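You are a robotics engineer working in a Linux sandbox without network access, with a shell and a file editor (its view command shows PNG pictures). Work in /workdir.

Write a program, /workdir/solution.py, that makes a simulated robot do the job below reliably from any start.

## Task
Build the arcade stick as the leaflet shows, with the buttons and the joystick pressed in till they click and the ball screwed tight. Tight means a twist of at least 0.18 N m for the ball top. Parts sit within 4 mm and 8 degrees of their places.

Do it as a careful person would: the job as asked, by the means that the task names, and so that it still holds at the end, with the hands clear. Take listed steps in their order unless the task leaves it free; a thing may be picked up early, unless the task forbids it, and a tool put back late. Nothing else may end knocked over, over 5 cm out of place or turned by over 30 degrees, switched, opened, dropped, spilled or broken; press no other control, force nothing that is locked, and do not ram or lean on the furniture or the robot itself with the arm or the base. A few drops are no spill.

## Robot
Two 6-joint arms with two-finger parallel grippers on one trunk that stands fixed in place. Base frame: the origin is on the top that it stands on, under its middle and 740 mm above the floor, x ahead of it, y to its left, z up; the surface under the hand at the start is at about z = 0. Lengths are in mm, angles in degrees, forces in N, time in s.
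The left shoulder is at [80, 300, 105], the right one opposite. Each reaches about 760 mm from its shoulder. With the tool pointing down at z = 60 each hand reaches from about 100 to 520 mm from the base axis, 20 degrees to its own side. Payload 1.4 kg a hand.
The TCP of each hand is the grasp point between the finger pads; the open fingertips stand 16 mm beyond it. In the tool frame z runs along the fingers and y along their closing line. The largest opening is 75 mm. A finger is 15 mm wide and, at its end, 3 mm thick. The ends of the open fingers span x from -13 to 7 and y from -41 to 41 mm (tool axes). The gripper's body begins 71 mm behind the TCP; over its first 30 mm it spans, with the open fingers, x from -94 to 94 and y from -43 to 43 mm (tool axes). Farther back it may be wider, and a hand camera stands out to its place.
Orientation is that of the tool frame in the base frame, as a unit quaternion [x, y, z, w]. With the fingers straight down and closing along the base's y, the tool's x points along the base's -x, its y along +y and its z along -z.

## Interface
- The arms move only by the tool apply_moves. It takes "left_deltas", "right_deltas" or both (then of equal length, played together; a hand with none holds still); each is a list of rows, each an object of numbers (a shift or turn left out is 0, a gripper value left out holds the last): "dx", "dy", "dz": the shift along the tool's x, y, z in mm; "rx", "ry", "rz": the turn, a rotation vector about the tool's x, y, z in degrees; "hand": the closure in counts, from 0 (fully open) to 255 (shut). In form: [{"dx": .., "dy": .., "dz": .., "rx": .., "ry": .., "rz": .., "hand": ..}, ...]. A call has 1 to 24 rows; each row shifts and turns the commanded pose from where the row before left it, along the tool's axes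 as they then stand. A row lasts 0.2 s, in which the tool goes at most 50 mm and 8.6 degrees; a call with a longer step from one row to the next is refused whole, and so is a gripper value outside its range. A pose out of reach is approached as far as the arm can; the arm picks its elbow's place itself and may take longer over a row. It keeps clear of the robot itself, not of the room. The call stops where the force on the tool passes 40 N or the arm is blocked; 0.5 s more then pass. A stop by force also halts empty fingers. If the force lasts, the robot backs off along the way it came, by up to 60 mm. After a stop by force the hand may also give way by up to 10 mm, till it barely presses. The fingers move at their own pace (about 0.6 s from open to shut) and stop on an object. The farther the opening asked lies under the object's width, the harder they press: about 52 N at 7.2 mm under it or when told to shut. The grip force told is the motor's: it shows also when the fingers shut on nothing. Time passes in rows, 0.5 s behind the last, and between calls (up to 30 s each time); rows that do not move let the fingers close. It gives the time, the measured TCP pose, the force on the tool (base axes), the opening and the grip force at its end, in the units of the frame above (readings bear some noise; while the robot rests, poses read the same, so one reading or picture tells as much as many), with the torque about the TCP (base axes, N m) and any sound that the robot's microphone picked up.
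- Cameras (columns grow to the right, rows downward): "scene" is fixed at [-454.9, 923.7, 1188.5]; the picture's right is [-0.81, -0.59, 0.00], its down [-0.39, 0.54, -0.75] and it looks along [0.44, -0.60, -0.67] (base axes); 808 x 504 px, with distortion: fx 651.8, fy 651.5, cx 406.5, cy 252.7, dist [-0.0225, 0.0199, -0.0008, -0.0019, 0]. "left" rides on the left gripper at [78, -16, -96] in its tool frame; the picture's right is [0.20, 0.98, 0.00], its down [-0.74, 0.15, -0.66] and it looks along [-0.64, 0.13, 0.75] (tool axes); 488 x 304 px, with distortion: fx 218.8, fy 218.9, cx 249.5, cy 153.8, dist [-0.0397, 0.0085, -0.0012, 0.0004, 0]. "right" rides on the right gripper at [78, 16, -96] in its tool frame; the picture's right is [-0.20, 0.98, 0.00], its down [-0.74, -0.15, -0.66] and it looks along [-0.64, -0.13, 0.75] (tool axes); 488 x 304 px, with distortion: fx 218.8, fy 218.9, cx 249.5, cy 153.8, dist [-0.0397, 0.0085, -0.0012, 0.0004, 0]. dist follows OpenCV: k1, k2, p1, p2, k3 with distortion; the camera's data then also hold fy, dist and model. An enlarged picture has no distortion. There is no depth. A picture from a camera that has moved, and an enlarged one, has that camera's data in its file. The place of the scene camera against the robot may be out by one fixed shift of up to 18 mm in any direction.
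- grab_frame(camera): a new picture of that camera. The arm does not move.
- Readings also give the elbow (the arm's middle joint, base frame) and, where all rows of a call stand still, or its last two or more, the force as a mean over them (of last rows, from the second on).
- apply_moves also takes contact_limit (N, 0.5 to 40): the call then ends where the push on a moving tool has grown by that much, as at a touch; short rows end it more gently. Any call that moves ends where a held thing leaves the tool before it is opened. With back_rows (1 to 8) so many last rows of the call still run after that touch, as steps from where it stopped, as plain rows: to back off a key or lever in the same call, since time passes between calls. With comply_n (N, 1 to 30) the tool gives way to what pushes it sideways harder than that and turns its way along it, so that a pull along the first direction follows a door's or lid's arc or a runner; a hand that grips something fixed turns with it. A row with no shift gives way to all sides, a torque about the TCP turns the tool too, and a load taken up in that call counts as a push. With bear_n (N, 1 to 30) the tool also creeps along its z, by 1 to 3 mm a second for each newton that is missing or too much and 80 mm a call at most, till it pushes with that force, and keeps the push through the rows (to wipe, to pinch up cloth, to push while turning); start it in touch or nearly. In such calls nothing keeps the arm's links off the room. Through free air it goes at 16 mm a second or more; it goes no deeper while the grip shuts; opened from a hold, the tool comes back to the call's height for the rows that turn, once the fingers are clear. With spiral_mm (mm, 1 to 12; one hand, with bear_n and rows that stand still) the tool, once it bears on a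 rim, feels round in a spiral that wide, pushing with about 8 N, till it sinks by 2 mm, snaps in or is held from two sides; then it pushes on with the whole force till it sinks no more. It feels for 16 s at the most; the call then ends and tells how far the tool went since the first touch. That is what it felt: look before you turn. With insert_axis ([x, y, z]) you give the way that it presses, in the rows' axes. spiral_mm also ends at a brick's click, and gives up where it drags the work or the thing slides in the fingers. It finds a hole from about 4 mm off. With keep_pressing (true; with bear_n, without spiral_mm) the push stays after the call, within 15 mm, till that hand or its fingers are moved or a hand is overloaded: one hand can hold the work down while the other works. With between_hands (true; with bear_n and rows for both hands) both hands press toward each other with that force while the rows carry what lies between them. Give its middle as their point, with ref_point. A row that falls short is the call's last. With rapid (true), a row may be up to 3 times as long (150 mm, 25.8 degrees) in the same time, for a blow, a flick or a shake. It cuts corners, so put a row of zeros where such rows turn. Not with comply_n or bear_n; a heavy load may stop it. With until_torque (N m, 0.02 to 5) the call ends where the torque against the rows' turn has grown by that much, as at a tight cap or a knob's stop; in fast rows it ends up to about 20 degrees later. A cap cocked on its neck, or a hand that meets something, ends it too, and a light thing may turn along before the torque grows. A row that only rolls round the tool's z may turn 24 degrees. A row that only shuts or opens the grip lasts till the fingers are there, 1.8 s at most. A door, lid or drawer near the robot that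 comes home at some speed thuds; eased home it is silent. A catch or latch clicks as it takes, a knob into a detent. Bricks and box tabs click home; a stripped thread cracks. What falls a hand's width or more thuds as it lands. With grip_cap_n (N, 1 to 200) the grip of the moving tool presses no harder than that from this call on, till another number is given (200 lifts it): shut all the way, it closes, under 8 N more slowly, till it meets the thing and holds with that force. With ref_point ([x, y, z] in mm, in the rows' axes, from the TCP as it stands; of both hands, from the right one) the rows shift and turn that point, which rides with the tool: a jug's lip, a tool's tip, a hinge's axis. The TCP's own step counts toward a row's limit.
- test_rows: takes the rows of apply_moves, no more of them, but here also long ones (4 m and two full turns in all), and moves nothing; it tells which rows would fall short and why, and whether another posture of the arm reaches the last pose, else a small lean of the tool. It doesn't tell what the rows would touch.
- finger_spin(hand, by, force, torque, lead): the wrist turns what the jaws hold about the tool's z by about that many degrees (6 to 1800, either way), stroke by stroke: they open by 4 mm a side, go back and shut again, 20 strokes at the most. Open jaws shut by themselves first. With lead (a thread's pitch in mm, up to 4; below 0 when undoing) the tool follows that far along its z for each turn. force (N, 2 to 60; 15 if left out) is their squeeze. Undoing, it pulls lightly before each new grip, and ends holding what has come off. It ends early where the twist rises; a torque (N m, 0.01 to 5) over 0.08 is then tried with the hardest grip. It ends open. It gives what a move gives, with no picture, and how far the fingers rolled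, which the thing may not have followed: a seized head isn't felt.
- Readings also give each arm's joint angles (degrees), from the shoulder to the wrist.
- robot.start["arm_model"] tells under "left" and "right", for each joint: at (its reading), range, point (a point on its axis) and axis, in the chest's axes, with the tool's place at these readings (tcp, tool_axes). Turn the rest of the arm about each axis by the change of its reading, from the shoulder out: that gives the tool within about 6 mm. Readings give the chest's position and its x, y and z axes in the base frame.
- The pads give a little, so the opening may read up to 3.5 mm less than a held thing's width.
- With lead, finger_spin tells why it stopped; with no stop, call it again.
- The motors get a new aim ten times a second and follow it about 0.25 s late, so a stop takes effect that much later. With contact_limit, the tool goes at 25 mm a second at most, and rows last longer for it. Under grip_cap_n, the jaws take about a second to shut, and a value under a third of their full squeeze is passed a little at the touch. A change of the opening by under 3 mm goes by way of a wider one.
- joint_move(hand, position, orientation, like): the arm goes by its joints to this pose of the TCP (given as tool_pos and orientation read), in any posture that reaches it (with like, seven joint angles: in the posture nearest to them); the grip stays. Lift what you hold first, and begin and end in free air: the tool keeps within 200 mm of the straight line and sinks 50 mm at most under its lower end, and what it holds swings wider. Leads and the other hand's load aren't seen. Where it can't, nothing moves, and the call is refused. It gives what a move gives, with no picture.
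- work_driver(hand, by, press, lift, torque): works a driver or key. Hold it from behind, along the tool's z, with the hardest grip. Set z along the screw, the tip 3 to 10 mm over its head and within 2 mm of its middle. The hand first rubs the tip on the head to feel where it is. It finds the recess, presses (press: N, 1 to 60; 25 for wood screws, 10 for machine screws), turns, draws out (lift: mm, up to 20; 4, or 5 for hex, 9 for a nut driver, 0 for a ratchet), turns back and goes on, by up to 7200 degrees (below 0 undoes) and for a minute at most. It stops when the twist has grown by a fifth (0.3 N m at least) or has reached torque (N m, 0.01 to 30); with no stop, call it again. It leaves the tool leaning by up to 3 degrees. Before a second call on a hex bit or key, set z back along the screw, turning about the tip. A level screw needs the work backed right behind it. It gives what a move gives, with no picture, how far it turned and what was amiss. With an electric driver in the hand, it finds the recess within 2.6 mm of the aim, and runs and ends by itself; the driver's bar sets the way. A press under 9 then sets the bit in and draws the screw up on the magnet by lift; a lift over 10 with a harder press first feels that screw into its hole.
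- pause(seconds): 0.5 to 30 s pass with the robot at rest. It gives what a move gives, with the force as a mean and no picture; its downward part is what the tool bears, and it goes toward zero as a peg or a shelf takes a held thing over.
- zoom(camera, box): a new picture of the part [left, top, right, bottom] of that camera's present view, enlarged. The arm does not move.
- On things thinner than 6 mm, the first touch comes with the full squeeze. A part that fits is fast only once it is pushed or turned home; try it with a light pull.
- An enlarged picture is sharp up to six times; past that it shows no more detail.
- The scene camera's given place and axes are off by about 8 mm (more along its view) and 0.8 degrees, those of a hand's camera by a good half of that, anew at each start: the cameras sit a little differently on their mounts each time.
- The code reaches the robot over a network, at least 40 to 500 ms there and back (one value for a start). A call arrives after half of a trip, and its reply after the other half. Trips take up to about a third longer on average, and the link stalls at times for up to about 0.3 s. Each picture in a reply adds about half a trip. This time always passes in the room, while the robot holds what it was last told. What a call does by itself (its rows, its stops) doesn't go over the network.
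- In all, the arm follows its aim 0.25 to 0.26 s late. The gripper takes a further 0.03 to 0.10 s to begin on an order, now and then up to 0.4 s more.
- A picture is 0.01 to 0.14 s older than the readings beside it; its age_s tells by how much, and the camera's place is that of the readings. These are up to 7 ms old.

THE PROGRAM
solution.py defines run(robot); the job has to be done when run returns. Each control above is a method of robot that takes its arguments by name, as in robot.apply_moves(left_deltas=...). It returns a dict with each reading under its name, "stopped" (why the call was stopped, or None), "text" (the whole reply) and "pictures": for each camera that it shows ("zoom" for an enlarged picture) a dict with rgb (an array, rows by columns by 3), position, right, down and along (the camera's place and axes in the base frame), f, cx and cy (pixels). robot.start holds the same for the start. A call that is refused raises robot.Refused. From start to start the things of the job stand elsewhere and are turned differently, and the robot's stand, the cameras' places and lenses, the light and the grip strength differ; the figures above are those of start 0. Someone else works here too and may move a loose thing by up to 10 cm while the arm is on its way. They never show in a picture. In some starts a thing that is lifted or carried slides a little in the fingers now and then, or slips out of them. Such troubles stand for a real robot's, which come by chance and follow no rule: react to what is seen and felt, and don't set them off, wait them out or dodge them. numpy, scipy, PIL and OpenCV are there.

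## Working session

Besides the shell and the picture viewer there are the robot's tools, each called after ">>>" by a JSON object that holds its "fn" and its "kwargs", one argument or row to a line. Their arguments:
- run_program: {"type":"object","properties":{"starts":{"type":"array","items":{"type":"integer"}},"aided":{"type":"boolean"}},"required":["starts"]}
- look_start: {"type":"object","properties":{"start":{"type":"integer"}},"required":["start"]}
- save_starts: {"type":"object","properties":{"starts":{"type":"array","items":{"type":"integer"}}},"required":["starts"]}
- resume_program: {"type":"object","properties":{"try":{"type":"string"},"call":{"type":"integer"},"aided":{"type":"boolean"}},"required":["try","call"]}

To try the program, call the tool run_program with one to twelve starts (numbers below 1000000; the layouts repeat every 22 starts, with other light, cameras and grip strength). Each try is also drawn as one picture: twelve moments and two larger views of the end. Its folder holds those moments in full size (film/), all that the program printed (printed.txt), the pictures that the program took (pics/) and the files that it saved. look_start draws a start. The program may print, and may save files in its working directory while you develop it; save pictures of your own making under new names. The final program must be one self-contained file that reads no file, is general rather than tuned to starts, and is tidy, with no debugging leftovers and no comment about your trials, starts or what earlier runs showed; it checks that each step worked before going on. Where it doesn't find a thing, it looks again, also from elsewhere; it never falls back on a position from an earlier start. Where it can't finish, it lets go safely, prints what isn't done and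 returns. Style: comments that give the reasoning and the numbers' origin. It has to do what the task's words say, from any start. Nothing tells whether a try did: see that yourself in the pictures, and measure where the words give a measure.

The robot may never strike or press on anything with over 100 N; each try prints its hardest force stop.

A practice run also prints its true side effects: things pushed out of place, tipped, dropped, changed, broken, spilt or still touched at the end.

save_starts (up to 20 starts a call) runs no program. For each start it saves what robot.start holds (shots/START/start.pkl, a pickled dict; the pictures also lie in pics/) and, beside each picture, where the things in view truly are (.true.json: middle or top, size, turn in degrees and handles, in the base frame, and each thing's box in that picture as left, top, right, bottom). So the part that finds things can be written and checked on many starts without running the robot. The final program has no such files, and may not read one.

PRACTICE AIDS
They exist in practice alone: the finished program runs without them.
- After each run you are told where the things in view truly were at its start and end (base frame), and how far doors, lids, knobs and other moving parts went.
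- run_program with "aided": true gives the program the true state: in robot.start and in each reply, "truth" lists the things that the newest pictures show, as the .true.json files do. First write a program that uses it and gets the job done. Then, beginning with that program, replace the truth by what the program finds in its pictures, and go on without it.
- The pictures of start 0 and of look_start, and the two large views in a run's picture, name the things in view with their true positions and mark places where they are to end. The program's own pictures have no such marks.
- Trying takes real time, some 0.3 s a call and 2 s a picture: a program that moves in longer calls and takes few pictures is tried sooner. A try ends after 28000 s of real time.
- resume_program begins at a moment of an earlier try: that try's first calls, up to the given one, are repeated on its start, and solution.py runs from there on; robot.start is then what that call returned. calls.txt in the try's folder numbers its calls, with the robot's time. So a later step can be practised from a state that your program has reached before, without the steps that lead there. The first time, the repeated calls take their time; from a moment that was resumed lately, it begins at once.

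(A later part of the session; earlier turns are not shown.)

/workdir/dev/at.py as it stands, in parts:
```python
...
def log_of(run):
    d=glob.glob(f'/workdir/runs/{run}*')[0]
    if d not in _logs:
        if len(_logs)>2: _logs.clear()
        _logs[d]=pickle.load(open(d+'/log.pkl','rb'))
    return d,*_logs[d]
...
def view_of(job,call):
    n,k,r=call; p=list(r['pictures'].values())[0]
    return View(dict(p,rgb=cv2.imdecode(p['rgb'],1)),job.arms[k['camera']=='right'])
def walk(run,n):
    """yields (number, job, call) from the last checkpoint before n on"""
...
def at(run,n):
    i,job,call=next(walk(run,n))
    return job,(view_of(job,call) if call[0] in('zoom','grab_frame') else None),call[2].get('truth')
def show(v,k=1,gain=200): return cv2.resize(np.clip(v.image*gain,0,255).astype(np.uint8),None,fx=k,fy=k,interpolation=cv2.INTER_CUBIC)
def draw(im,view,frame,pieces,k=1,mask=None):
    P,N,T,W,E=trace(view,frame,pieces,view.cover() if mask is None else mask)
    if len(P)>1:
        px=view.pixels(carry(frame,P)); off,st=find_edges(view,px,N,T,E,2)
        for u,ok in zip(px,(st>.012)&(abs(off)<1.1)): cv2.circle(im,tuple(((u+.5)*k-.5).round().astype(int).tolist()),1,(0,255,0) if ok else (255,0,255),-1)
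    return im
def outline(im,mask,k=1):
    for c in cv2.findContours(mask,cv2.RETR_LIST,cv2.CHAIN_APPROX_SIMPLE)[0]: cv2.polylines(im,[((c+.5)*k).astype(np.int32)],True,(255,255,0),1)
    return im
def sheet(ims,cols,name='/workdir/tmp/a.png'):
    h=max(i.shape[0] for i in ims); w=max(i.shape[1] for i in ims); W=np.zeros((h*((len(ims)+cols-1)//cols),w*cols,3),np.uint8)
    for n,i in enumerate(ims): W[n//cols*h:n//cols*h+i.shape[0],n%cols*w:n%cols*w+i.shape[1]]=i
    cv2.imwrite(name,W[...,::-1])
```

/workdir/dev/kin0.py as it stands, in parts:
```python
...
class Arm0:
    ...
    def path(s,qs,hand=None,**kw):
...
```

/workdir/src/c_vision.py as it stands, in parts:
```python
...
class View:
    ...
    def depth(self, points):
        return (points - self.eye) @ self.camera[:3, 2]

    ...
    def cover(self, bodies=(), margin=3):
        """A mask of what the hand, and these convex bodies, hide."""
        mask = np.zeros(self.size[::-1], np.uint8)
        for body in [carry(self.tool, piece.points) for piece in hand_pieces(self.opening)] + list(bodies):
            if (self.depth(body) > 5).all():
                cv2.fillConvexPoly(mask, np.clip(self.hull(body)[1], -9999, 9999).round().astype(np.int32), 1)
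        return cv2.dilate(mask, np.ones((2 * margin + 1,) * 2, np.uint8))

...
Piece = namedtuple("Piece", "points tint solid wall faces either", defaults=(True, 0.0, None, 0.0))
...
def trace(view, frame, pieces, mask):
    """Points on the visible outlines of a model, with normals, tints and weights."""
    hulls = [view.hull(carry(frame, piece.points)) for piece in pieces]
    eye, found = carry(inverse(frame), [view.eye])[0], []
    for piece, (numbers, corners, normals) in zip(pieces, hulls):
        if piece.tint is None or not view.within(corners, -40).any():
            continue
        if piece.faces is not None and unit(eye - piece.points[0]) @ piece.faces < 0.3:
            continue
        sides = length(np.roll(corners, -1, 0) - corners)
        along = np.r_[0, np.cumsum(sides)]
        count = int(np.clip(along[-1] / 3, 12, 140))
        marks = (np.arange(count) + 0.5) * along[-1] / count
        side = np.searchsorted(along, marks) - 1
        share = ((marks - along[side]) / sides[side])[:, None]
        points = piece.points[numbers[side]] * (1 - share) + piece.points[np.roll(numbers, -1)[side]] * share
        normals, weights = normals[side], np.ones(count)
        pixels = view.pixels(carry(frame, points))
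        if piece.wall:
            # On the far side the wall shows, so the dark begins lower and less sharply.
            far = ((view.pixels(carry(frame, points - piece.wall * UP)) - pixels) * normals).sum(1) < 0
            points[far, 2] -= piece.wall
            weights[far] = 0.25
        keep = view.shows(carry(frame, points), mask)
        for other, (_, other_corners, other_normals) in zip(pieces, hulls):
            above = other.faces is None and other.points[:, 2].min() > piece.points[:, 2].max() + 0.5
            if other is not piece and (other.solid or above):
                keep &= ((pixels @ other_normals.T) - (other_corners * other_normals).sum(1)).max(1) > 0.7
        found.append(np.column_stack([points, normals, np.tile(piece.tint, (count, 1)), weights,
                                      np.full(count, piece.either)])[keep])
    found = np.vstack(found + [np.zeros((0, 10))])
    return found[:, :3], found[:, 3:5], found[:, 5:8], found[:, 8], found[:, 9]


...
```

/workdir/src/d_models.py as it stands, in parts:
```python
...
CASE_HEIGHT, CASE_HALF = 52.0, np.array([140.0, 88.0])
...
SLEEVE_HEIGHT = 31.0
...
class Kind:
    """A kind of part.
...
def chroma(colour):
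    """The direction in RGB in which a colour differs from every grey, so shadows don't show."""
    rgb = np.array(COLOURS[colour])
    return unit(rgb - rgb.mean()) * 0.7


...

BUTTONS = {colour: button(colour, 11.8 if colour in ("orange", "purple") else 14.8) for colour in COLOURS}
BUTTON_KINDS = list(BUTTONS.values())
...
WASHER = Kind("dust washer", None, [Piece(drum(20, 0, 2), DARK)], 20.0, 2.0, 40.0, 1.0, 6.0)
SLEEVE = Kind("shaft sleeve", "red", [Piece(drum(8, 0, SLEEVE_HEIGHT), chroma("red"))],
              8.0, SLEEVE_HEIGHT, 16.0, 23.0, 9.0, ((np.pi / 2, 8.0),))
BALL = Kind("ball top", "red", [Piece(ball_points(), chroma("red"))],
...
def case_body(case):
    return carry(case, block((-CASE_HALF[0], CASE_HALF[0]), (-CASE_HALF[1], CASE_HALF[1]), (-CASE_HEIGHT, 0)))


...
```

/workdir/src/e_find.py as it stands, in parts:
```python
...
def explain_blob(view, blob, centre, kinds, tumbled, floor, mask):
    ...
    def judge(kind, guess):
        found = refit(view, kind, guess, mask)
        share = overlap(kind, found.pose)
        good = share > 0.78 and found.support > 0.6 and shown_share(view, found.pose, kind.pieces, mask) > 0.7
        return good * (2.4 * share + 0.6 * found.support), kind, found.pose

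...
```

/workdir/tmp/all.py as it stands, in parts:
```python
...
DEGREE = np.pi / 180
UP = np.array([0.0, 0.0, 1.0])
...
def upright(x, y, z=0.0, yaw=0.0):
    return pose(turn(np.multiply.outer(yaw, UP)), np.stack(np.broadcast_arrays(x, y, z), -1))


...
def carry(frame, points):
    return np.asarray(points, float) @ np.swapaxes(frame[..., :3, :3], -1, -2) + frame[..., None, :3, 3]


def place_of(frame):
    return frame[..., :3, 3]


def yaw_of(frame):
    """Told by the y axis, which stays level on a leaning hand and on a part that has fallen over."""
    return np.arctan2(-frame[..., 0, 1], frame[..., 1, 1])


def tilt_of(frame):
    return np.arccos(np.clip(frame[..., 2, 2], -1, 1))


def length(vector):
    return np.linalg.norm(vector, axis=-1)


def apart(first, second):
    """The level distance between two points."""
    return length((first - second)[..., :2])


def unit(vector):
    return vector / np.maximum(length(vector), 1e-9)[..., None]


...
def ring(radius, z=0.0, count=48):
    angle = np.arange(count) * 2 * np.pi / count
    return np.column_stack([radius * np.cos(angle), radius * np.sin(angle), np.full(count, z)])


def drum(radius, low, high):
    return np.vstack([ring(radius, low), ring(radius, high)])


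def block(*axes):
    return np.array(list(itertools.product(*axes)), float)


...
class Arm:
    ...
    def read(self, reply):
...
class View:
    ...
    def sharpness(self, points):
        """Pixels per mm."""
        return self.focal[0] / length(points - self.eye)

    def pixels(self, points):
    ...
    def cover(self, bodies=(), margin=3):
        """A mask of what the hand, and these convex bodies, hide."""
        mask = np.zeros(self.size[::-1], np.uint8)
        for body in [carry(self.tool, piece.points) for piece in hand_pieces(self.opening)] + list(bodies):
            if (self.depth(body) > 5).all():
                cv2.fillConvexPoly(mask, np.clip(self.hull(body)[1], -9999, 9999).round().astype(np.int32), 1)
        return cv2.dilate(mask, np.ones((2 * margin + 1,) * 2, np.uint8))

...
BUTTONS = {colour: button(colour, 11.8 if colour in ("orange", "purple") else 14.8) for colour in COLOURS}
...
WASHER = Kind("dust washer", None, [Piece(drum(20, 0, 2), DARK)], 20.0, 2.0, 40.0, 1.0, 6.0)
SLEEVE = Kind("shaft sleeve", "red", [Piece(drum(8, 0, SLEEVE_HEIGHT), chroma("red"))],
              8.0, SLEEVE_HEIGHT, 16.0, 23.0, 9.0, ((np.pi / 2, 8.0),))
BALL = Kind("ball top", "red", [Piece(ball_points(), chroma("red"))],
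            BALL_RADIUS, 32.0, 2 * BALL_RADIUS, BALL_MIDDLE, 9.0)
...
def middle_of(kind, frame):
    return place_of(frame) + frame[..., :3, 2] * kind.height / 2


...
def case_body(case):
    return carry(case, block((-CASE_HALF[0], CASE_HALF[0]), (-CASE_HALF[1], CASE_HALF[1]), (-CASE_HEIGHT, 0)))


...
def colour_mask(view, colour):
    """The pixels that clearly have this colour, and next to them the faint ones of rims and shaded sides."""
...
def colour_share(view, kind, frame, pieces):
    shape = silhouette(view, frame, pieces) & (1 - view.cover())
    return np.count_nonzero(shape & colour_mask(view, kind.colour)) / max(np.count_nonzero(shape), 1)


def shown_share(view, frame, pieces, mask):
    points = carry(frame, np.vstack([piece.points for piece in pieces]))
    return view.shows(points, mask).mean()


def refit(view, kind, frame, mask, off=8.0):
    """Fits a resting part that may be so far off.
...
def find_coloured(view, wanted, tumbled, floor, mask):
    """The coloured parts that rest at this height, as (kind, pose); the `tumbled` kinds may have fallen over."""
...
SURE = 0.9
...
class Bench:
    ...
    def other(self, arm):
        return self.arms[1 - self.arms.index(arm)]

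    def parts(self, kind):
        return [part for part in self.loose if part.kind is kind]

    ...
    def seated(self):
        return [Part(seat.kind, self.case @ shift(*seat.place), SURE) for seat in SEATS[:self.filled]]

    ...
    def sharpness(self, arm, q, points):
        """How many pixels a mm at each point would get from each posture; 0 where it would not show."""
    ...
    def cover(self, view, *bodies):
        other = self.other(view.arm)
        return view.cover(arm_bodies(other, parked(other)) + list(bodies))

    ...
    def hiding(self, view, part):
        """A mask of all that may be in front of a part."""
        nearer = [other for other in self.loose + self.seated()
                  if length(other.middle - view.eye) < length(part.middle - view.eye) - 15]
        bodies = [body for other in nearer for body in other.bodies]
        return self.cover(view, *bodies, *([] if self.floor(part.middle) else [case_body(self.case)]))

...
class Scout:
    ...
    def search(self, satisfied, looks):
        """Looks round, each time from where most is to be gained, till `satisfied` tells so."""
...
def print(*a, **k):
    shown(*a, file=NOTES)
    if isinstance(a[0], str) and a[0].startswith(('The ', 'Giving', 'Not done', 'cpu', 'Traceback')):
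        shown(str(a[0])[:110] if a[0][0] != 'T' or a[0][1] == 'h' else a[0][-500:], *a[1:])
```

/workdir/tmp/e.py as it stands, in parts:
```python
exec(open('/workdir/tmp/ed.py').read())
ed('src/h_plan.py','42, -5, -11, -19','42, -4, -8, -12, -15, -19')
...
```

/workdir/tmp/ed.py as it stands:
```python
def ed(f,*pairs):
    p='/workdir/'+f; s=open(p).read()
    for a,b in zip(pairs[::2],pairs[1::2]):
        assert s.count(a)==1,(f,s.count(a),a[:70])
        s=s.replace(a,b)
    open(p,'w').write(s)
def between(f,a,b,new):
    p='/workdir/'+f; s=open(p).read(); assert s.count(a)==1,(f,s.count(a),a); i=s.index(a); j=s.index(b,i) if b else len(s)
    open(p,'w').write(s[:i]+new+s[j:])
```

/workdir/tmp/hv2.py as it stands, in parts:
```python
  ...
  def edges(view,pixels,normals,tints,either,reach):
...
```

```bash
cd /workdir; grep -n "gone\|not as known" runs/030_start133/notes.txt | head -8 | cut -c1-100; grep -c "gone" runs/030*/notes.txt; grep -h "gone" runs/030*/notes.txt | awk '{print $3,$4}' | sort | uniq -c; cat > tmp/q2.py <<'E'
exec(open('/workdir/dev/at.py').read())
ims=[]
for run,n in [('030_start142',356)]+[('030_start133',int(x)) for x in sys.argv[1:]]:
    job,v,t=at(run,n); b=job.bench
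    part=min(b.parts(SLEEVE),key=lambda p:length(p.middle-v.eye))
    mask=b.hiding(v,part)
    f=refit(v,SLEEVE,part.frame,mask,6)
    print(run,n,part.middle,f.support,v.size, colour_share(v,SLEEVE,f.pose,SLEEVE.pieces))
    c=v.pixels(part.middle).astype(int)
    im=draw(show(v,3),v,f.pose,SLEEVE.pieces,3,mask); im2=outline(show(v,3),colour_mask(v,'red').astype(np.uint8),3)
    for i in (im,im2): ims.append(i[max(0,c[1]*3-220):c[1]*3+220,max(0,c[0]*3-220):c[0]*3+220])
sheet(ims,4)
E
```

```text
181:dev: gone shaft sleeve [ 198.9 -116.    15.5] 0.5185185185185185
182:dev: gone dust washer [ 207.3 -171.1    1. ] 0.3142857142857143
183: 555.4 [325] not as known
186:dev: gone shaft sleeve [ 199.7 -117.2   15.5] 0.5185185185185185
187: 563.5 [330] not as known
190:dev: gone shaft sleeve [ 199.9 -117.2   15.5] 0.4444444444444444
191: 571.4 [335] not as known
194:dev: gone shaft sleeve [ 199.7 -117.3   15.5] 0.48148148148148145
runs/030_start132/notes.txt:71
runs/030_start133/notes.txt:12
runs/030_start134/notes.txt:1
runs/030_start135/notes.txt:0
runs/030_start136/notes.txt:1
runs/030_start137/notes.txt:1
runs/030_start139/notes.txt:0
runs/030_start140/notes.txt:1
runs/030_start141/notes.txt:0
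runs/030_start142/notes.txt:2
runs/030_start143/notes.txt:57
runs/030_start145/notes.txt:0
     70 dust washer
      1 green button
      1 joystick [349.7
      2 purple button
      2 red button
     13 shaft sleeve
     57 yellow button
```

```bash
cd /workdir; python3 tmp/q2.py 325 330 335
```

```text
030_start142 356 [463.52 -84.94  15.5 ] 0.5142857142857142 [488 308] 0.7400261608894703
030_start133 325 [ 198.87 -116.02   15.5 ] 0.5789473684210527 [488 308] 0.7638344226579521
030_start133 330 [ 198.87 -116.02   15.5 ] 0.5614035087719298 [488 308] 0.7081339712918661
030_start133 335 [ 198.87 -116.02   15.5 ] 0.5 [488 308] 0.7427947598253275
```

View /workdir/tmp/a.png

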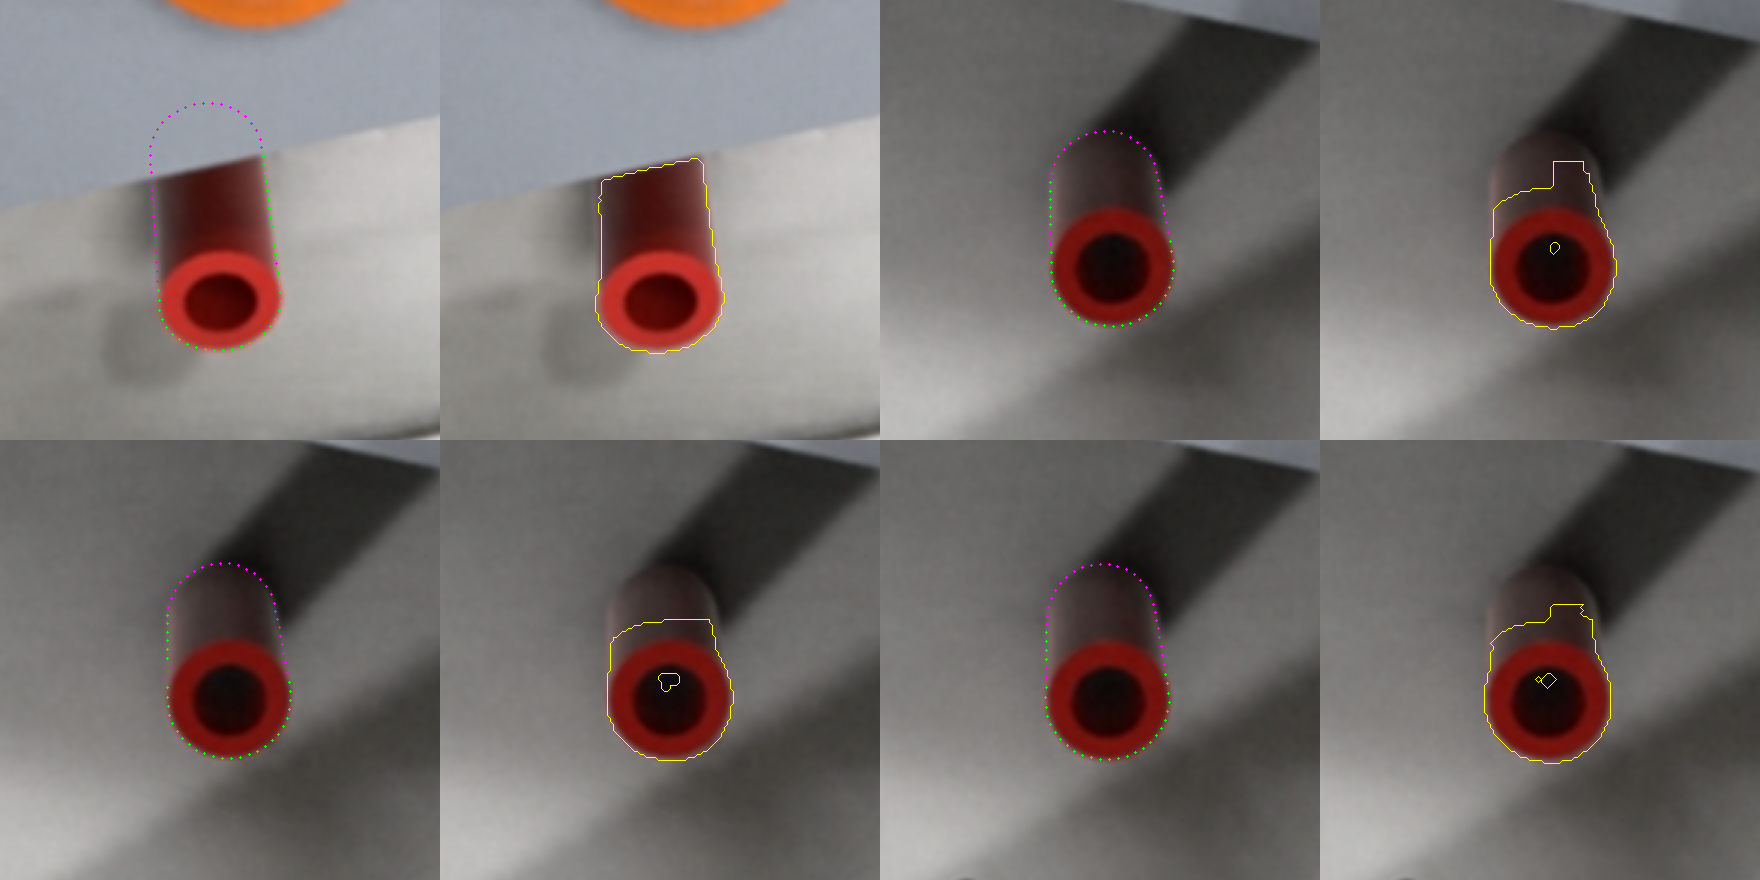

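```bash
cd /workdir; awk '/--- dust washer/{p=1} p{print}' runs/030_start132/notes.txt | cut -c1-120 | head -24; echo ...; grep -n "washer" runs/030_start132/notes.txt | cut -c1-100 | sed -n '1,4p;70,100p'
```

```text
 525.8 [319] --- dust washer left 4.8 True [317.5 149.5  15. ] pitch 0 tilt 0
dev: gone dust washer [318.  148.1  15. ] 0.47115384615384615
 533.7 [323] not as known
 533.7 [323] search left 15.55 3
 538.3 [325] search left 7.01 3
 541.7 [327] search left 4.06 3
 546.3 [330] --- dust washer left 4.9 True [318.2 149.   15. ] pitch 0 tilt 0
dev: gone dust washer [317.9 147.6  15. ] 0.4563106796116505
 549.7 [333] not as known
 549.7 [333] search left 11.32 3
dev: gone dust washer [318.7 147.2  15. ] 0.4954128440366973
 554.5 [336] search left 12.58 3
dev: gone dust washer [318.3 147.6  15. ] 0.5321100917431193
 558.3 [339] search left 12.5 3
dev: gone dust washer [318.7 147.7  15. ] 0.5045871559633027
 562.2 [342] search left 12.44 3
dev: gone dust washer [318.3 147.5  15. ] 0.5045871559633027
 566.2 [345] search left 12.4 3
dev: gone dust washer [319.1 148.   15. ] 0.48623853211009177
 570.2 [348] search left 12.37 3
dev: gone dust washer [318.2 147.2  15. ] 0.48623853211009177
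 574.1 [351] search left 12.32 3
 577.8 [353] search left 4.01 3
dev: gone dust washer [317.8 147.   15. ] 0.5272727272727272
...
183: 525.8 [319] --- dust washer left 4.8 True [317.5 149.5  15. ] pitch 0 tilt 0
184:dev: gone dust washer [318.  148.1  15. ] 0.47115384615384615
189: 546.3 [330] --- dust washer left 4.9 True [318.2 149.   15. ] pitch 0 tilt 0
190:dev: gone dust washer [317.9 147.6  15. ] 0.4563106796116505
373:dev: gone dust washer [318.5 147.8  15. ] 0.5363636363636364
375:dev: gone dust washer [318.4 147.4  15. ] 0.5925925925925926
378:dev: gone dust washer [318.5 147.8  15. ] 0.5204081632653061
383:1107.5 [639] --- dust washer left 4.8 True [317.1 147.8  15. ] pitch 0 tilt 0
384:dev: gone dust washer [318.6 146.7  15. ] 0.5096153846153846
392:1149.8 [656] --- dust washer left 5.3 True [318.3 147.8  15. ] pitch 0 tilt 0
393:dev: gone dust washer [318.3 148.3  15. ] 0.5242718446601942
396:dev: gone dust washer [318.5 147.6  15. ] 0.5370370370370371
398:dev: gone dust washer [318.8 147.7  15. ] 0.5688073394495413
400:1171.8 [669] --- dust washer left 4.9 True [318.1 148.4  15. ] pitch 0 tilt 0
401:dev: gone dust washer [318.4 148.7  15. ] 0.49038461538461536
404:dev: gone dust washer [318.5 147.6  15. ] 0.5370370370370371
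406:dev: gone dust washer [318.6 147.5  15. ] 0.5277777777777778
408:dev: gone dust washer [318.2 147.8  15. ] 0.5412844036697247
410:dev: gone dust washer [318.1 147.5  15. ] 0.5137614678899083
412:dev: gone dust washer [318.3 147.8  15. ] 0.45871559633027525
414:dev: gone dust washer [318.1 148.   15. ] 0.5925925925925926
416:1204.4 [693] --- dust washer left 5.1 True [317.4 148.1  15. ] pitch 0 tilt 0
417:dev: gone dust washer [318.5 148.2  15. ] 0.5742574257425742
420:1212.3 [699] --- dust washer left 4.8 True [317.5 148.1  15. ] pitch 0 tilt 0
421:dev: gone dust washer [318.5 147.3  15. ] 0.5048543689320388
423:The dust washer: no grip brings it to its seat.
427:1226.7 [708] --- dust washer left 4.9 True [317.5 148.3  15. ] pitch 12 tilt 0
```

```bash
cd /workdir; grep -n "yellow" runs/030_start143/notes.txt | cut -c1-110 | sed -n '1,14p'; n=$(grep -n "closed to 37" runs/030_start143/notes.txt | head -1 | cut -d: -f1); sed -n "$((n-6)),$((n+14))p" runs/030_start143/notes.txt | cut -c1-130
```

```text
48: 233.5 [117] --- yellow button right 1.3 True [ 223.9 -401.8   15. ] pitch 0 tilt 0
132: 442.6 [244] --- yellow button right 2.0 True [ 486.9 -376.9   15. ] pitch 0 tilt 0
135:The yellow button: the fingers closed to 37.4 mm.
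137: 457.7 [252] --- yellow button right 1.9 True [ 484.2 -376.1   15. ] pitch 0 tilt 0
138:dev: gone yellow button [ 484.2 -376.1   15. ] 0.4222222222222222
150: 527.1 [277] --- yellow button right 24.9 False [ 487.3 -380.9   15. ] pitch 42 tilt 180
151:dev: gone yellow button [ 489.7 -378.1   15. ] 0.42592592592592593
162:dev: gone yellow button [ 489.9 -381.4   16.1] 0.2967032967032967
164:dev: gone yellow button [ 489.4 -380.6   16.1] 0.34782608695652173
166:dev: gone yellow button [ 489.6 -381.7   16.1] 0.32222222222222224
168:dev: gone yellow button [ 490.4 -382.    16.1] 0.30337078651685395
170:dev: gone yellow button [ 489.8 -382.1   16.1] 0.3146067415730337
184:dev: gone yellow button [ 492.1 -378.5   16.1] 0.45081967213114754
186:dev: gone yellow button [ 491.9 -377.9   16.1] 0.47540983606557374
 435.1 [240] seated 1.00 n 76 [ 0.5 -0.2 -0.5 -1.7  0.5  0. ] [0.99, 0.91, 0.79] 0.27
   [242] apply_moves: heard: snap
 439.9 [242] pressed [-0.1  0.2  0.9  0.   0.   0. ] 8 F [ 0.2 -1.4  6.5]
 442.6 [244] --- yellow button right 2.0 True [ 486.9 -376.9   15. ] pitch 0 tilt 0
 447.2 [247] seen [-2.7  0.5  0.6] [-0.  -0.3  0.6] 2.3 1.0
 455.0 [251] gripped [ 0.6 -1.   0.4 -0.2 -0.2  0. ] 37.4 F [-2.1  0.2 -0. ]
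The yellow button: the fingers closed to 37.4 mm.
 455.0 [251] SETBACK
 457.7 [252] --- yellow button right 1.9 True [ 484.2 -376.1   15. ] pitch 0 tilt 0
dev: gone yellow button [ 484.2 -376.1   15. ] 0.4222222222222222
 466.7 [256] not as known
 466.7 [256] search right 10.7 4
 472.7 [258] search right 5.62 4
 477.0 [260] search right 4.13 4
 481.9 [262] search right 2.77 4
 487.2 [264] search left 2.06 4
 496.8 [267] search left 2.5 4
 503.9 [269] search left 1.89 4
 510.6 [271] search left 1.35 4
 515.7 [273] search left 22.77 4
 521.0 [275] search left 16.75 4
```

```bash
cd /workdir; cat > tmp/q3.py <<'E'
exec(open('/workdir/dev/at.py').read())
ims=[]
for run,n,kind in [('030_start132',323,WASHER),('030_start132',336,WASHER),('030_start143',247,BUTTONS['yellow']),('030_start143',256,BUTTONS['yellow'])]:
    job,v,t=at(run,n); b=job.bench
    part=min(b.parts(kind),key=lambda p:length(p.middle-v.eye))
    mask=b.hiding(v,part)
    f=refit(v,kind,part.frame,mask,6)
    print(run,n,part.middle,f.support,v.size,[(x['name'],x['centre'],x.get('tilt')) for x in t or [] if kind.name[:6] in x['name']])
    c=v.pixels(part.middle).astype(int)
    im=draw(show(v,3),v,f.pose,kind.pieces,3,mask)
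    ims.append(im[max(0,c[1]*3-300):c[1]*3+300,max(0,c[0]*3-300):c[0]*3+300])
sheet(ims,2)
d,start,calls=log_of('030_start143')
for i in range(247,253):
    n,k,r=calls[i]; print(i+1,n,r['right_tool_pos'] if 'right_tool_pos' in r else '',r.get('right_opening'),r.get('right_force'),r.get('right_grasp_force'),r.get('time_s'),[(x['centre'],x.get('tilt')) for x in r.get('truth') or [] if 'yellow' in x['name'] and x['centre'][2]<30])
E
python3 tmp/q3.py
```

```text
030_start132 323 [317.47 149.51  15.  ] 0.5436893203883495 [488 308] [('dust washer', [312.0, 155.0, 15.0], 0)]
030_start132 336 [317.47 149.51  15.  ] 0.5648148148148148 [488 308] [('dust washer', [312.0, 155.0, 15.0], 0)]
030_start143 247 [ 486.85 -376.88   15.  ] 0.989247311827957 [488 308] [('yellow arcade button', [475.0, -376.0, 15.0], 0), ('yellow arcade button', [271.0, -156.0, 45.0], 0)]
030_start143 256 [ 486.85 -376.88   15.  ] 0.21782178217821782 [488 308] [('yellow arcade button', [476.0, -378.0, 19.0], 46), ('yellow arcade button', [271.0, -156.0, 45.0], 0)]
248 apply_moves [477.8, -376.1, 28.0] 47.7 [0.4, 0.2, 0.4] 0.2 450.8 [([482.0, -378.0, 19.0], 46)]
249 joint_move [476.1, -376.1, 25.7] 47.7 [-2.1, 0.1, 0.2] 0.1 451.7 [([481.0, -378.0, 20.0], 45)]
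250 pause [475.9, -376.6, 25.7] 47.7 [-1.7, 0.5, 0.4] 0.0 452.9 [([481.0, -378.0, 20.0], 45)]
251 apply_moves [475.1, -376.6, 25.6] 37.4 [-1.8, 0.9, 0.4] 57.8 455.0 [([475.0, -378.0, 20.0], 43)]
252 apply_moves [477.0, -376.0, 56.8] 47.2 [1.2, 0.8, -1.0] 0.1 457.7 [([476.0, -378.0, 19.0], 46)]
253 apply_moves [447.8, -358.1, 104.1] 47.2 [2.2, -1.3, 1.3] 0.0 464.2 [([476.0, -378.0, 19.0], 46)]
```

View /workdir/tmp/a.png

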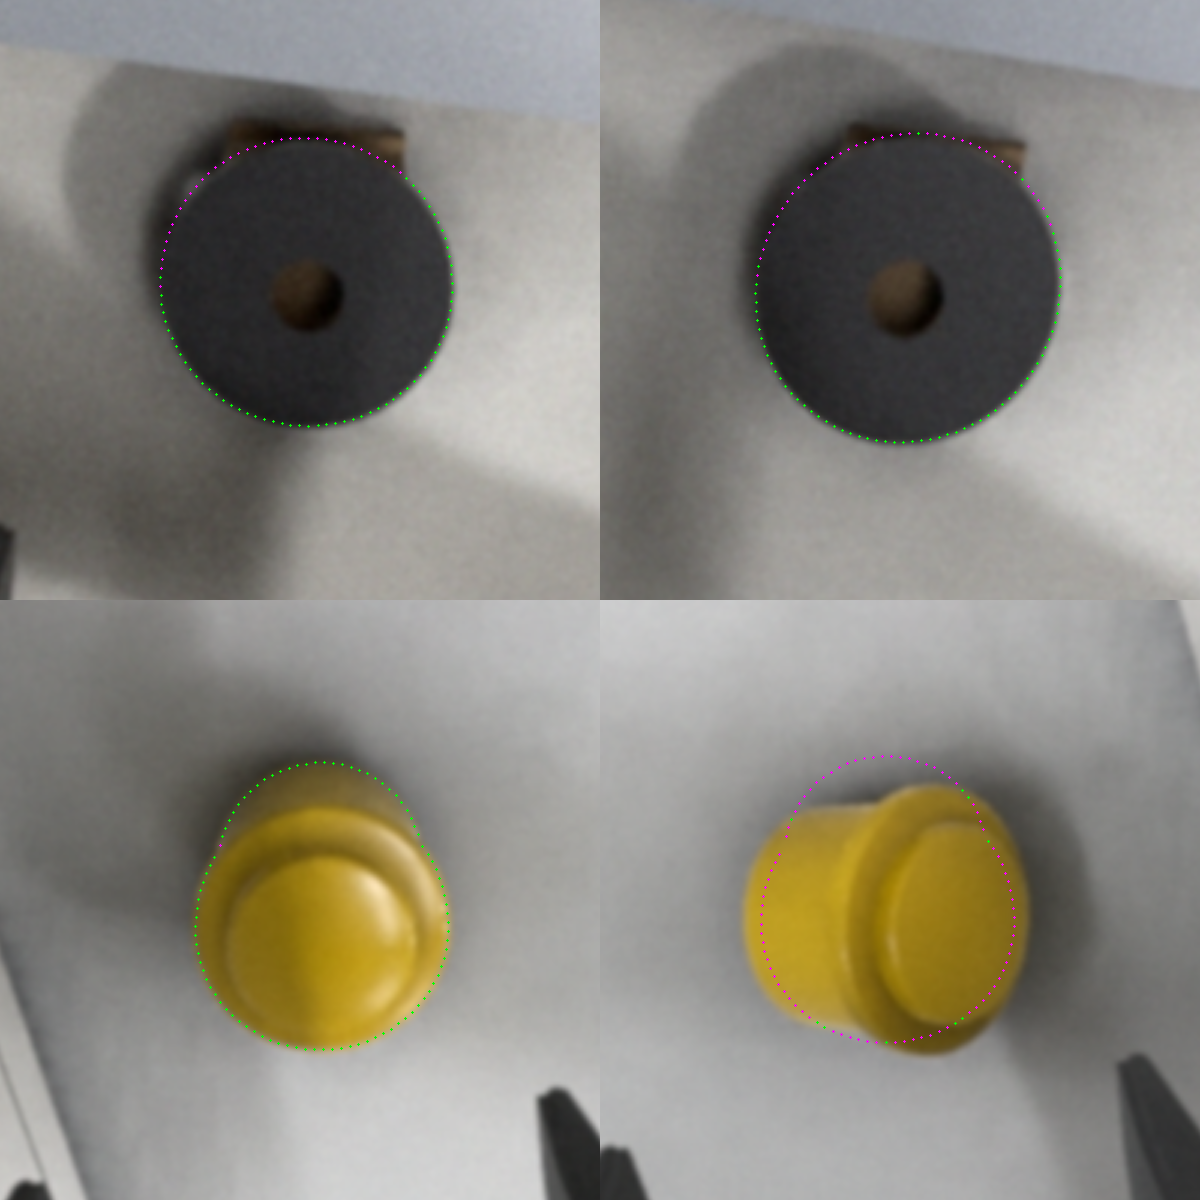

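```bash
cd /workdir; cat > tmp/q4.py <<'E'
exec(open('/workdir/dev/at.py').read())
d,start,calls=log_of('030_start143')
for i,job,(n,k,r) in walk('030_start143',245):
    a=job.arm
    print(i,n,'tool',place_of(a.tool),'yaw',round(yaw_of(a.tool)/DEGREE),'q',np.degrees(a.q).round(1),r.get('time_s'),[(x['centre'],x.get('tilt')) for x in r.get('truth') or [] if 'yellow' in x['name'] and x['centre'][2]<30])
    if n=='apply_moves' and i==248:
        for row in k['right_deltas']: print('    ',{a:round(b,1) for a,b in row.items()})
    if i>=252: break
E
python3 tmp/q4.py; sed -n 132,136p runs/030_start143/notes.txt; grep -n "def climb" -A22 src/f_clear.py
```

```text
245 apply_moves tool [ 487.26 -376.89  100.98] yaw 90 q [ -5.2  36.8  62.4  83.   88.4 -94.8] 447.2 [([475.0, -376.0, 15.0], 0)]
246 grab_frame tool [ 487.26 -376.89  100.98] yaw 90 q [ -5.2  36.8  62.4  83.   88.4 -94.8] None [([475.0, -376.0, 15.0], 0)]
247 zoom tool [ 487.26 -376.89  100.98] yaw 90 q [ -5.2  36.8  62.4  83.   88.4 -94.8] None [([475.0, -376.0, 15.0], 0)]
248 apply_moves tool [ 486.68 -377.15   34.11] yaw 90 q [ -4.9  36.9  77.6  67.3  88.8 -95.1] 450.8 [([482.0, -378.0, 19.0], 46)]
     {'dx': -4.9, 'dy': 0.4, 'dz': -6.1, 'rx': 2.3, 'ry': 0.3, 'rz': -0.7}
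     {'dx': 3.0, 'dy': 0.4, 'dz': 11.9, 'rx': -0.2, 'ry': 1.1, 'rz': -0.1}
     {'dx': -0.3, 'dy': 0.7, 'dz': 12.7, 'rx': -0.1, 'ry': 0.0, 'rz': -0.1}
     {'dx': -0.4, 'dy': 1.4, 'dz': 12.7, 'rx': -0.1, 'ry': 0.0, 'rz': -0.1}
     {'dx': 0.2, 'dy': 2.6, 'dz': 31.6, 'rx': -2.7, 'ry': -0.3, 'rz': 0.0}
     {'dx': 0.2, 'dy': -0.3, 'dz': 9.5, 'rx': -0.0, 'ry': -0.0, 'rz': 0.0}
     {'dx': 0.0, 'dy': -0.0, 'dz': 3.2, 'rx': -0.0, 'ry': -0.0, 'rz': 0.0}
     {'dx': -0.0, 'dy': 0.0, 'dz': 0.0, 'rx': -0.0, 'ry': 0.0, 'rz': 0.0}
249 joint_move tool [ 485.56 -377.12   31.65] yaw 90 q [ -4.9  37.2  77.6  67.6  88.8 -95.1] 451.7 [([481.0, -378.0, 20.0], 45)]
250 pause tool [ 485.47 -377.3    31.64] yaw 90 q [ -5.   37.2  77.6  67.6  88.8 -95.1] 452.9 [([481.0, -378.0, 20.0], 45)]
251 apply_moves tool [ 484.8  -377.28   31.54] yaw 90 q [ -5.   37.3  77.6  67.8  88.8 -95.1] 455.0 [([475.0, -378.0, 20.0], 43)]
252 apply_moves tool [ 485.72 -376.95   61.69] yaw 90 q [ -4.9  36.4  71.8  74.2  88.6 -95. ] 457.7 [([476.0, -378.0, 19.0], 46)]
 442.6 [244] --- yellow button right 2.0 True [ 486.9 -376.9   15. ] pitch 0 tilt 0
 447.2 [247] seen [-2.7  0.5  0.6] [-0.  -0.3  0.6] 2.3 1.0
 455.0 [251] gripped [ 0.6 -1.   0.4 -0.2 -0.2  0. ] 37.4 F [-2.1  0.2 -0. ]
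The yellow button: the fingers closed to 37.4 mm.
 455.0 [251] SETBACK
130:def climb(arm, tool, height):
131-    """Postures straight up from a pose to that height.
132-
133-    The wrist cannot point down when the hand is high, so the hand leans outward as far as needed;
134-    beside the arm's own column it also gives way outward.
135-    """
136-    outward = unit(level(place_of(tool) - arm.base))
137-    outs, leans = block((0, 10, 30), np.arange(0, 41, 4) * DEGREE).T
138-    rises = np.linspace(0, height - tool[2, 3], max(1, int(np.ceil((height - tool[2, 3]) / 15)) + 1))[1:]
139-    if not len(rises):
140-        return np.zeros((0, 6))
141-    places = place_of(tool) + rises[:, None, None] * UP + np.minimum(outs, rises[:, None] / 2)[..., None] * outward
142-    q, found = arm.solve(pose(turn(leans[:, None] * np.cross(outward, UP)) @ tool[:3, :3], places))
143-    found &= own_room(arm, q) > min(-2, own_room(arm, arm.solve(tool)[0]) - 2)
144-    return q[np.arange(len(q)), found.argmax(1)][found.any(1)]
145-
146-
147-def tucked(arm, q, reach=200.0):
148-    """A posture with the same heading and roll, and the hand drawn in and up."""
149-    target = pose(hand_turn(0, 18 * DEGREE), level(arm.base) + [reach, 0, 175])
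150-    folded = arm.solve(target)[0]
151-    folded[[0, 5]] = q[[0, 5]]
152-    return folded
```

```bash
cd /workdir; for d in runs/029* runs/030*; do grep -h "^The .*:" $d/notes.txt | cut -c1-90 | uniq -c | head -4 | sed "s/^ */${d:5} /"; done; grep -h "left the\|slip\|thud" runs/029*/notes.txt runs/030*/notes.txt | cut -c1-140 | head
```

```text
029_start100 1 The purple button: the left arm was stopped: stopped (left hand): the force on the tool pa
029_start100 1 The blue button: the right arm was stopped: stopped (right hand): the force on the tool pa
029_start100 1 The ball top: the left arm was stopped: stopped in row 10 (left hand): the held thing left
029_start116 5 The shaft sleeve: the left arm has fallen short.
029_start121 1 The ball top: it is not in its seat.
029_start121 7 The ball top: it does not go in.
030_start132 1 The dust washer: it was not found.
030_start132 1 The dust washer: it is not in its seat.
030_start132 1 The dust washer: it was not found.
030_start132 1 The dust washer: it is not in its seat.
030_start133 1 The shaft sleeve: no grip brings it to its seat.
030_start133 1 The shaft sleeve: it is not in its seat.
030_start133 1 The shaft sleeve: it was not found.
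030_start135 1 The purple button: joint_move was refused: it found no way there; nothing moved.
030_start135 1 The shaft sleeve: it is not in its seat.
030_start135 7 The shaft sleeve: no grip brings the shaft sleeve to its seat.
030_start136 1 The purple button: the fingers closed to 0.0 mm.
030_start136 1 The shaft sleeve: it is not in its seat.
030_start136 7 The shaft sleeve: no grip brings the shaft sleeve to its seat.
030_start137 1 The red button: the fingers closed to 0.0 mm.
030_start141 1 The ball top: it is not in its seat.
030_start141 1 The ball top: it was not found.
030_start141 1 The ball top: it is not in its seat.
030_start141 1 The ball top: it was not found.
030_start142 1 The green button: the fingers closed to 0.0 mm.
030_start142 8 The shaft sleeve: no grip brings the shaft sleeve to its seat.
030_start143 1 The yellow button: the fingers closed to 37.4 mm.
030_start143 1 The yellow button: it was not found.
030_start143 1 The yellow button: it is not in its seat.
030_start143 1 The yellow button: it was not found.
   [437] apply_moves: stopped in row 10 (left hand): the held thing left the tool; the commanded pose is now the measured one
The ball top: the left arm was stopped: stopped in row 10 (left hand): the held thing left the tool; the commanded pose is now the measured 
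```

```bash
cd /workdir; grep -n "def part_solids" -A22 src/f_clear.py; cat > tmp/red.py <<'E'
"""detections of the red things in the pictures of the aided runs, against the truth's sleeve"""
exec(open('/workdir/dev/at.py').read())
import collections,os,re
tum=set([SLEEVE,BALL,BUTTONS['red']]) if 'tum' in sys.argv else set()
tally=collections.Counter()
for d in sorted(glob.glob('/workdir/runs/030*'))[:12]:
    run=os.path.basename(d); notes=open(d+'/notes.txt').read()
    first=int(re.search(r'\[(\d+)\] --- ',notes).group(1))
    m=re.search(r'\[(\d+)\] --- shaft sleeve',notes)
    for lo,hi in [(3,first)]+([(int(m.group(1))+1,int(m.group(1))+4)] if m else []):
        for i,job,call in walk(run,lo):
            if i>hi: break
            if call[0] not in('zoom','grab_frame'): continue
            v=view_of(job,call); b=job.bench
            if v.arm not in job.calibrated: continue
            T=[x for x in call[2].get('truth') or []]
            sl=[x for x in T if 'sleeve' in x['name']]
            mask=b.cover(v,case_body(b.case),*[x for p in b.seated() for x in p.bodies])
            found=find_coloured(v,{SLEEVE,BALL,BUTTONS['red']},tum,0.0,mask)
            for kind,frame in found:
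                c=middle_of(kind,frame); near=[x for x in T if 'centre' in x and apart(np.array(x['centre']),c)<30 and x['name'].split()[-1] in('button','sleeve','top')]
                name=min(near,key=lambda x:apart(np.array(x['centre']),c))['name'] if near else 'none'
                ok=name.replace('arcade ','')==kind.name and tilt_of(frame)<0.1
                tally[kind.name,'ok' if ok else name+str(round(tilt_of(frame)/DEGREE)),'sharp' if v.sharpness(c)>SURE else 'dull','far' if c[0]>540 else '']+=1
            if sl:
                c=np.array(sl[0]['centre'],float)
                if shown_share(v,upright(*c[:2],0),SLEEVE.pieces,mask)>0.95 and v.sharpness(c)>0.45:
                    tally['showing','sharp' if v.sharpness(c)>SURE else 'dull',any(k is SLEEVE and apart(middle_of(k,f),c)<30 for k,f in found)]+=1
for k in sorted(tally,key=str): print(k,tally[k])
E
time python3 tmp/red.py
```

```text
39:def part_solids(kind, frame):
40-    if kind is JOYSTICK:
41-        return [solid(frame, (-27, 27), (-27, 27), (0, PLATE_TOP)), post(frame, 4.5, 0, SHAFT_TOP)]
42-    if kind in BUTTON_KINDS:
43-        return [post(frame, kind.radius, 0, 25.7), post(frame, kind.radius - 4.7, 0, kind.height)]
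44-    return [post(frame, kind.radius, 0, kind.height)]
45-
46-
47-def hand_spheres(opening):
48-    """Spheres that fill the fingers, the gripper's body and the camera's bracket, in the tool's frame."""
49-    spheres = [(x, y, -86, 15) for x in (-79, -55, -32, -8) for y in (-28, 0, 28)]
50-    spheres += [(40, 0, -100, 20), (-44, 0, -125, 30)]
51-    # Height, back edge and thickness of a finger, from its tip to its root.
52-    for z, back, thick in ((14.6, -6, 2.7), (8, -12, 4), (0, -19, 5.5), (-10, -28, 7), (-20, -37, 11),
53-                           (-30, -46, 15), (-42, -66, 20), (-58, -98, 25)):
54-        xs = np.linspace(back + thick / 2, 7 - thick / 2, int((7 - back) / max(thick, 6)) + 1)
55-        spheres += [(x, side * (opening + thick) / 2, z, thick / 2) for x in xs for side in (-1, 1)]
56-    return np.array(spheres)
57-
58-
59-def load_spheres(kind, held):
60-    rims = [ring(kind.radius, z, 12) for z in (0, min(kind.height, 30))]
61-    return np.pad(carry(held, np.vstack(rims)), ((0, 0), (0, 1)))
('ball top', 'ok', 'dull', '') 59
('ball top', 'ok', 'sharp', '') 5
('ball top', 'red arcade button0', 'dull', '') 9
('ball top', 'red arcade button0', 'sharp', '') 1
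('red button', 'ball top0', 'dull', '') 1
('red button', 'ok', 'dull', '') 86
('red button', 'ok', 'sharp', '') 12
('shaft sleeve', 'none0', 'dull', 'far') 1
('shaft sleeve', 'ok', 'dull', '') 53
('shaft sleeve', 'ok', 'sharp', '') 23
('showing', 'dull', False) 3
('showing', 'dull', True) 38
('showing', 'sharp', False) 2
('showing', 'sharp', True) 22
real	0m14.841s
user	0m14.627s
sys	0m0.450s
```

```bash
cd /workdir; cat > tmp/e1.py <<'E'
exec(open('/workdir/tmp/ed.py').read())
ed('src/c_vision.py','''            if (self.depth(body) > 5).all():
                cv2.fill''','''            body = body[self.depth(body) > 10]
            if len(body) > 2:
                cv2.fill''',
'''            if other is not piece and (other.solid or above):''','''            if other is not piece and (other.solid and piece.faces is None or above):''')
ed('src/d_models.py','''BUTTONS = {colour''','''def sleeve_pieces():
    """In the shade its side mirrors the room and shows no colour, but the rim and bore of an end stand out."""
    pieces = [Piece(drum(8, 0, SLEEVE_HEIGHT), chroma("red"))]
    for z, side in ((0, -UP), (SLEEVE_HEIGHT, UP)):
        pieces += [Piece(ring(radius, z), sign * chroma("red"), False, faces=side) for radius, sign in ((8, 1), (4.9, -1))]
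    return pieces


BUTTONS = {colour''',
'''SLEEVE = Kind("shaft sleeve", "red", [Piece(drum(8, 0, SLEEVE_HEIGHT), chroma("red"))],
              8.0, SLEEVE_HEIGHT, 16.0, 23.0, 9.0, ((np.pi / 2, 8.0),))''',
'''SLEEVE = Kind("shaft sleeve", "red", sleeve_pieces(), 8.0, SLEEVE_HEIGHT, 16.0, 23.0, 9.0, ((np.pi / 2, 8.0),))''',
'''    return carry(case, block((-CASE_HALF[0], CASE_HALF[0]), (-CASE_HALF[1], CASE_HALF[1]), (-CASE_HEIGHT, 0)))''',
'''    """Points all over the case, since some of it may lie behind a camera."""
    return carry(case, block(*np.outer(CASE_HALF, np.linspace(-1, 1, 11)), (-CASE_HEIGHT, 0)))''')
ed('src/e_find.py','''        good = share > 0.78 and found.support > 0.6 and shown_share(view, found.pose, kind.pieces, mask) > 0.7
        return good * (2.4''','''        good = share > 0.78 and found.support > 0.6 or share > 0.62 and found.support > 0.75
        good &= shown_share(view, found.pose, kind.pieces, mask) > 0.7
        return good * (2.4''')
E
python3 tmp/e1.py; time python3 tmp/red.py; python3 tmp/q2.py 325 330 335
```

```text
('ball top', 'ok', 'dull', '') 59
('ball top', 'ok', 'sharp', '') 5
('ball top', 'red arcade button0', 'dull', '') 9
('ball top', 'red arcade button0', 'sharp', '') 1
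('red button', 'ball top0', 'dull', '') 2
('red button', 'ok', 'dull', '') 87
('red button', 'ok', 'sharp', '') 12
('shaft sleeve', 'none0', 'dull', 'far') 1
('shaft sleeve', 'ok', 'dull', '') 45
('shaft sleeve', 'ok', 'sharp', '') 25
('showing', 'dull', False) 6
('showing', 'dull', True) 33
('showing', 'sharp', True) 22
030_start142 356 [463.52 -84.94  15.5 ] 0.8867924528301887 [488 308] 0.7380796864794252
030_start133 325 [ 198.87 -116.02   15.5 ] 0.8048780487804879 [488 308] 0.7648342059336823
030_start133 330 [ 198.87 -116.02   15.5 ] 0.7903225806451613 [488 308] 0.7150326797385621
030_start133 335 [ 198.87 -116.02   15.5 ] 0.7741935483870968 [488 308] 0.7457553330430997
real	0m16.359s
user	0m16.439s
sys	0m0.260s
```

```bash
cd /workdir; cat > tmp/e1.py <<'E'
exec(open('/workdir/tmp/ed.py').read())
ed('src/c_vision.py','''        if piece.faces is not None and unit(eye - piece.points[0]) @ piece.faces < 0.3:
            continue
        sides = length(np.roll(corners, -1, 0) - corners)
''','''        sides = length(np.roll(corners, -1, 0) - corners)
        # A patch that is turned away, or under 8 pixels across, has no clear edges.
        if piece.faces is not None and (unit(eye - piece.points[0]) @ piece.faces < 0.3 or sides.sum() < 25):
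            continue
''')
E
python3 tmp/e1.py; time python3 tmp/red.py; python3 tmp/red.py tum | grep -v "ok\|showing"
```

```text
('ball top', 'ok', 'dull', '') 59
('ball top', 'ok', 'sharp', '') 5
('ball top', 'red arcade button0', 'dull', '') 9
('ball top', 'red arcade button0', 'sharp', '') 1
('red button', 'ball top0', 'dull', '') 2
('red button', 'ok', 'dull', '') 87
('red button', 'ok', 'sharp', '') 12
('shaft sleeve', 'none0', 'dull', 'far') 2
('shaft sleeve', 'ok', 'dull', '') 52
('shaft sleeve', 'ok', 'sharp', '') 25
('showing', 'dull', False) 3
('showing', 'dull', True) 36
('showing', 'sharp', True) 22
('ball top', 'red arcade button0', 'dull', '') 7
('ball top', 'red arcade button0', 'sharp', '') 1
('red button', 'ball top0', 'dull', '') 1
('red button', 'ball top85', 'dull', '') 13
('red button', 'none85', 'dull', '') 1
('red button', 'none85', 'dull', 'far') 2
('red button', 'red arcade button180', 'dull', '') 1
('red button', 'red arcade button85', 'dull', '') 11
('shaft sleeve', 'none0', 'dull', 'far') 2
('shaft sleeve', 'none90', 'dull', '') 7
('shaft sleeve', 'none90', 'dull', 'far') 4
('shaft sleeve', 'red arcade button90', 'dull', '') 5
('shaft sleeve', 'shaft sleeve90', 'dull', '') 3
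real	0m18.144s
user	0m18.138s
sys	0m0.346s
```

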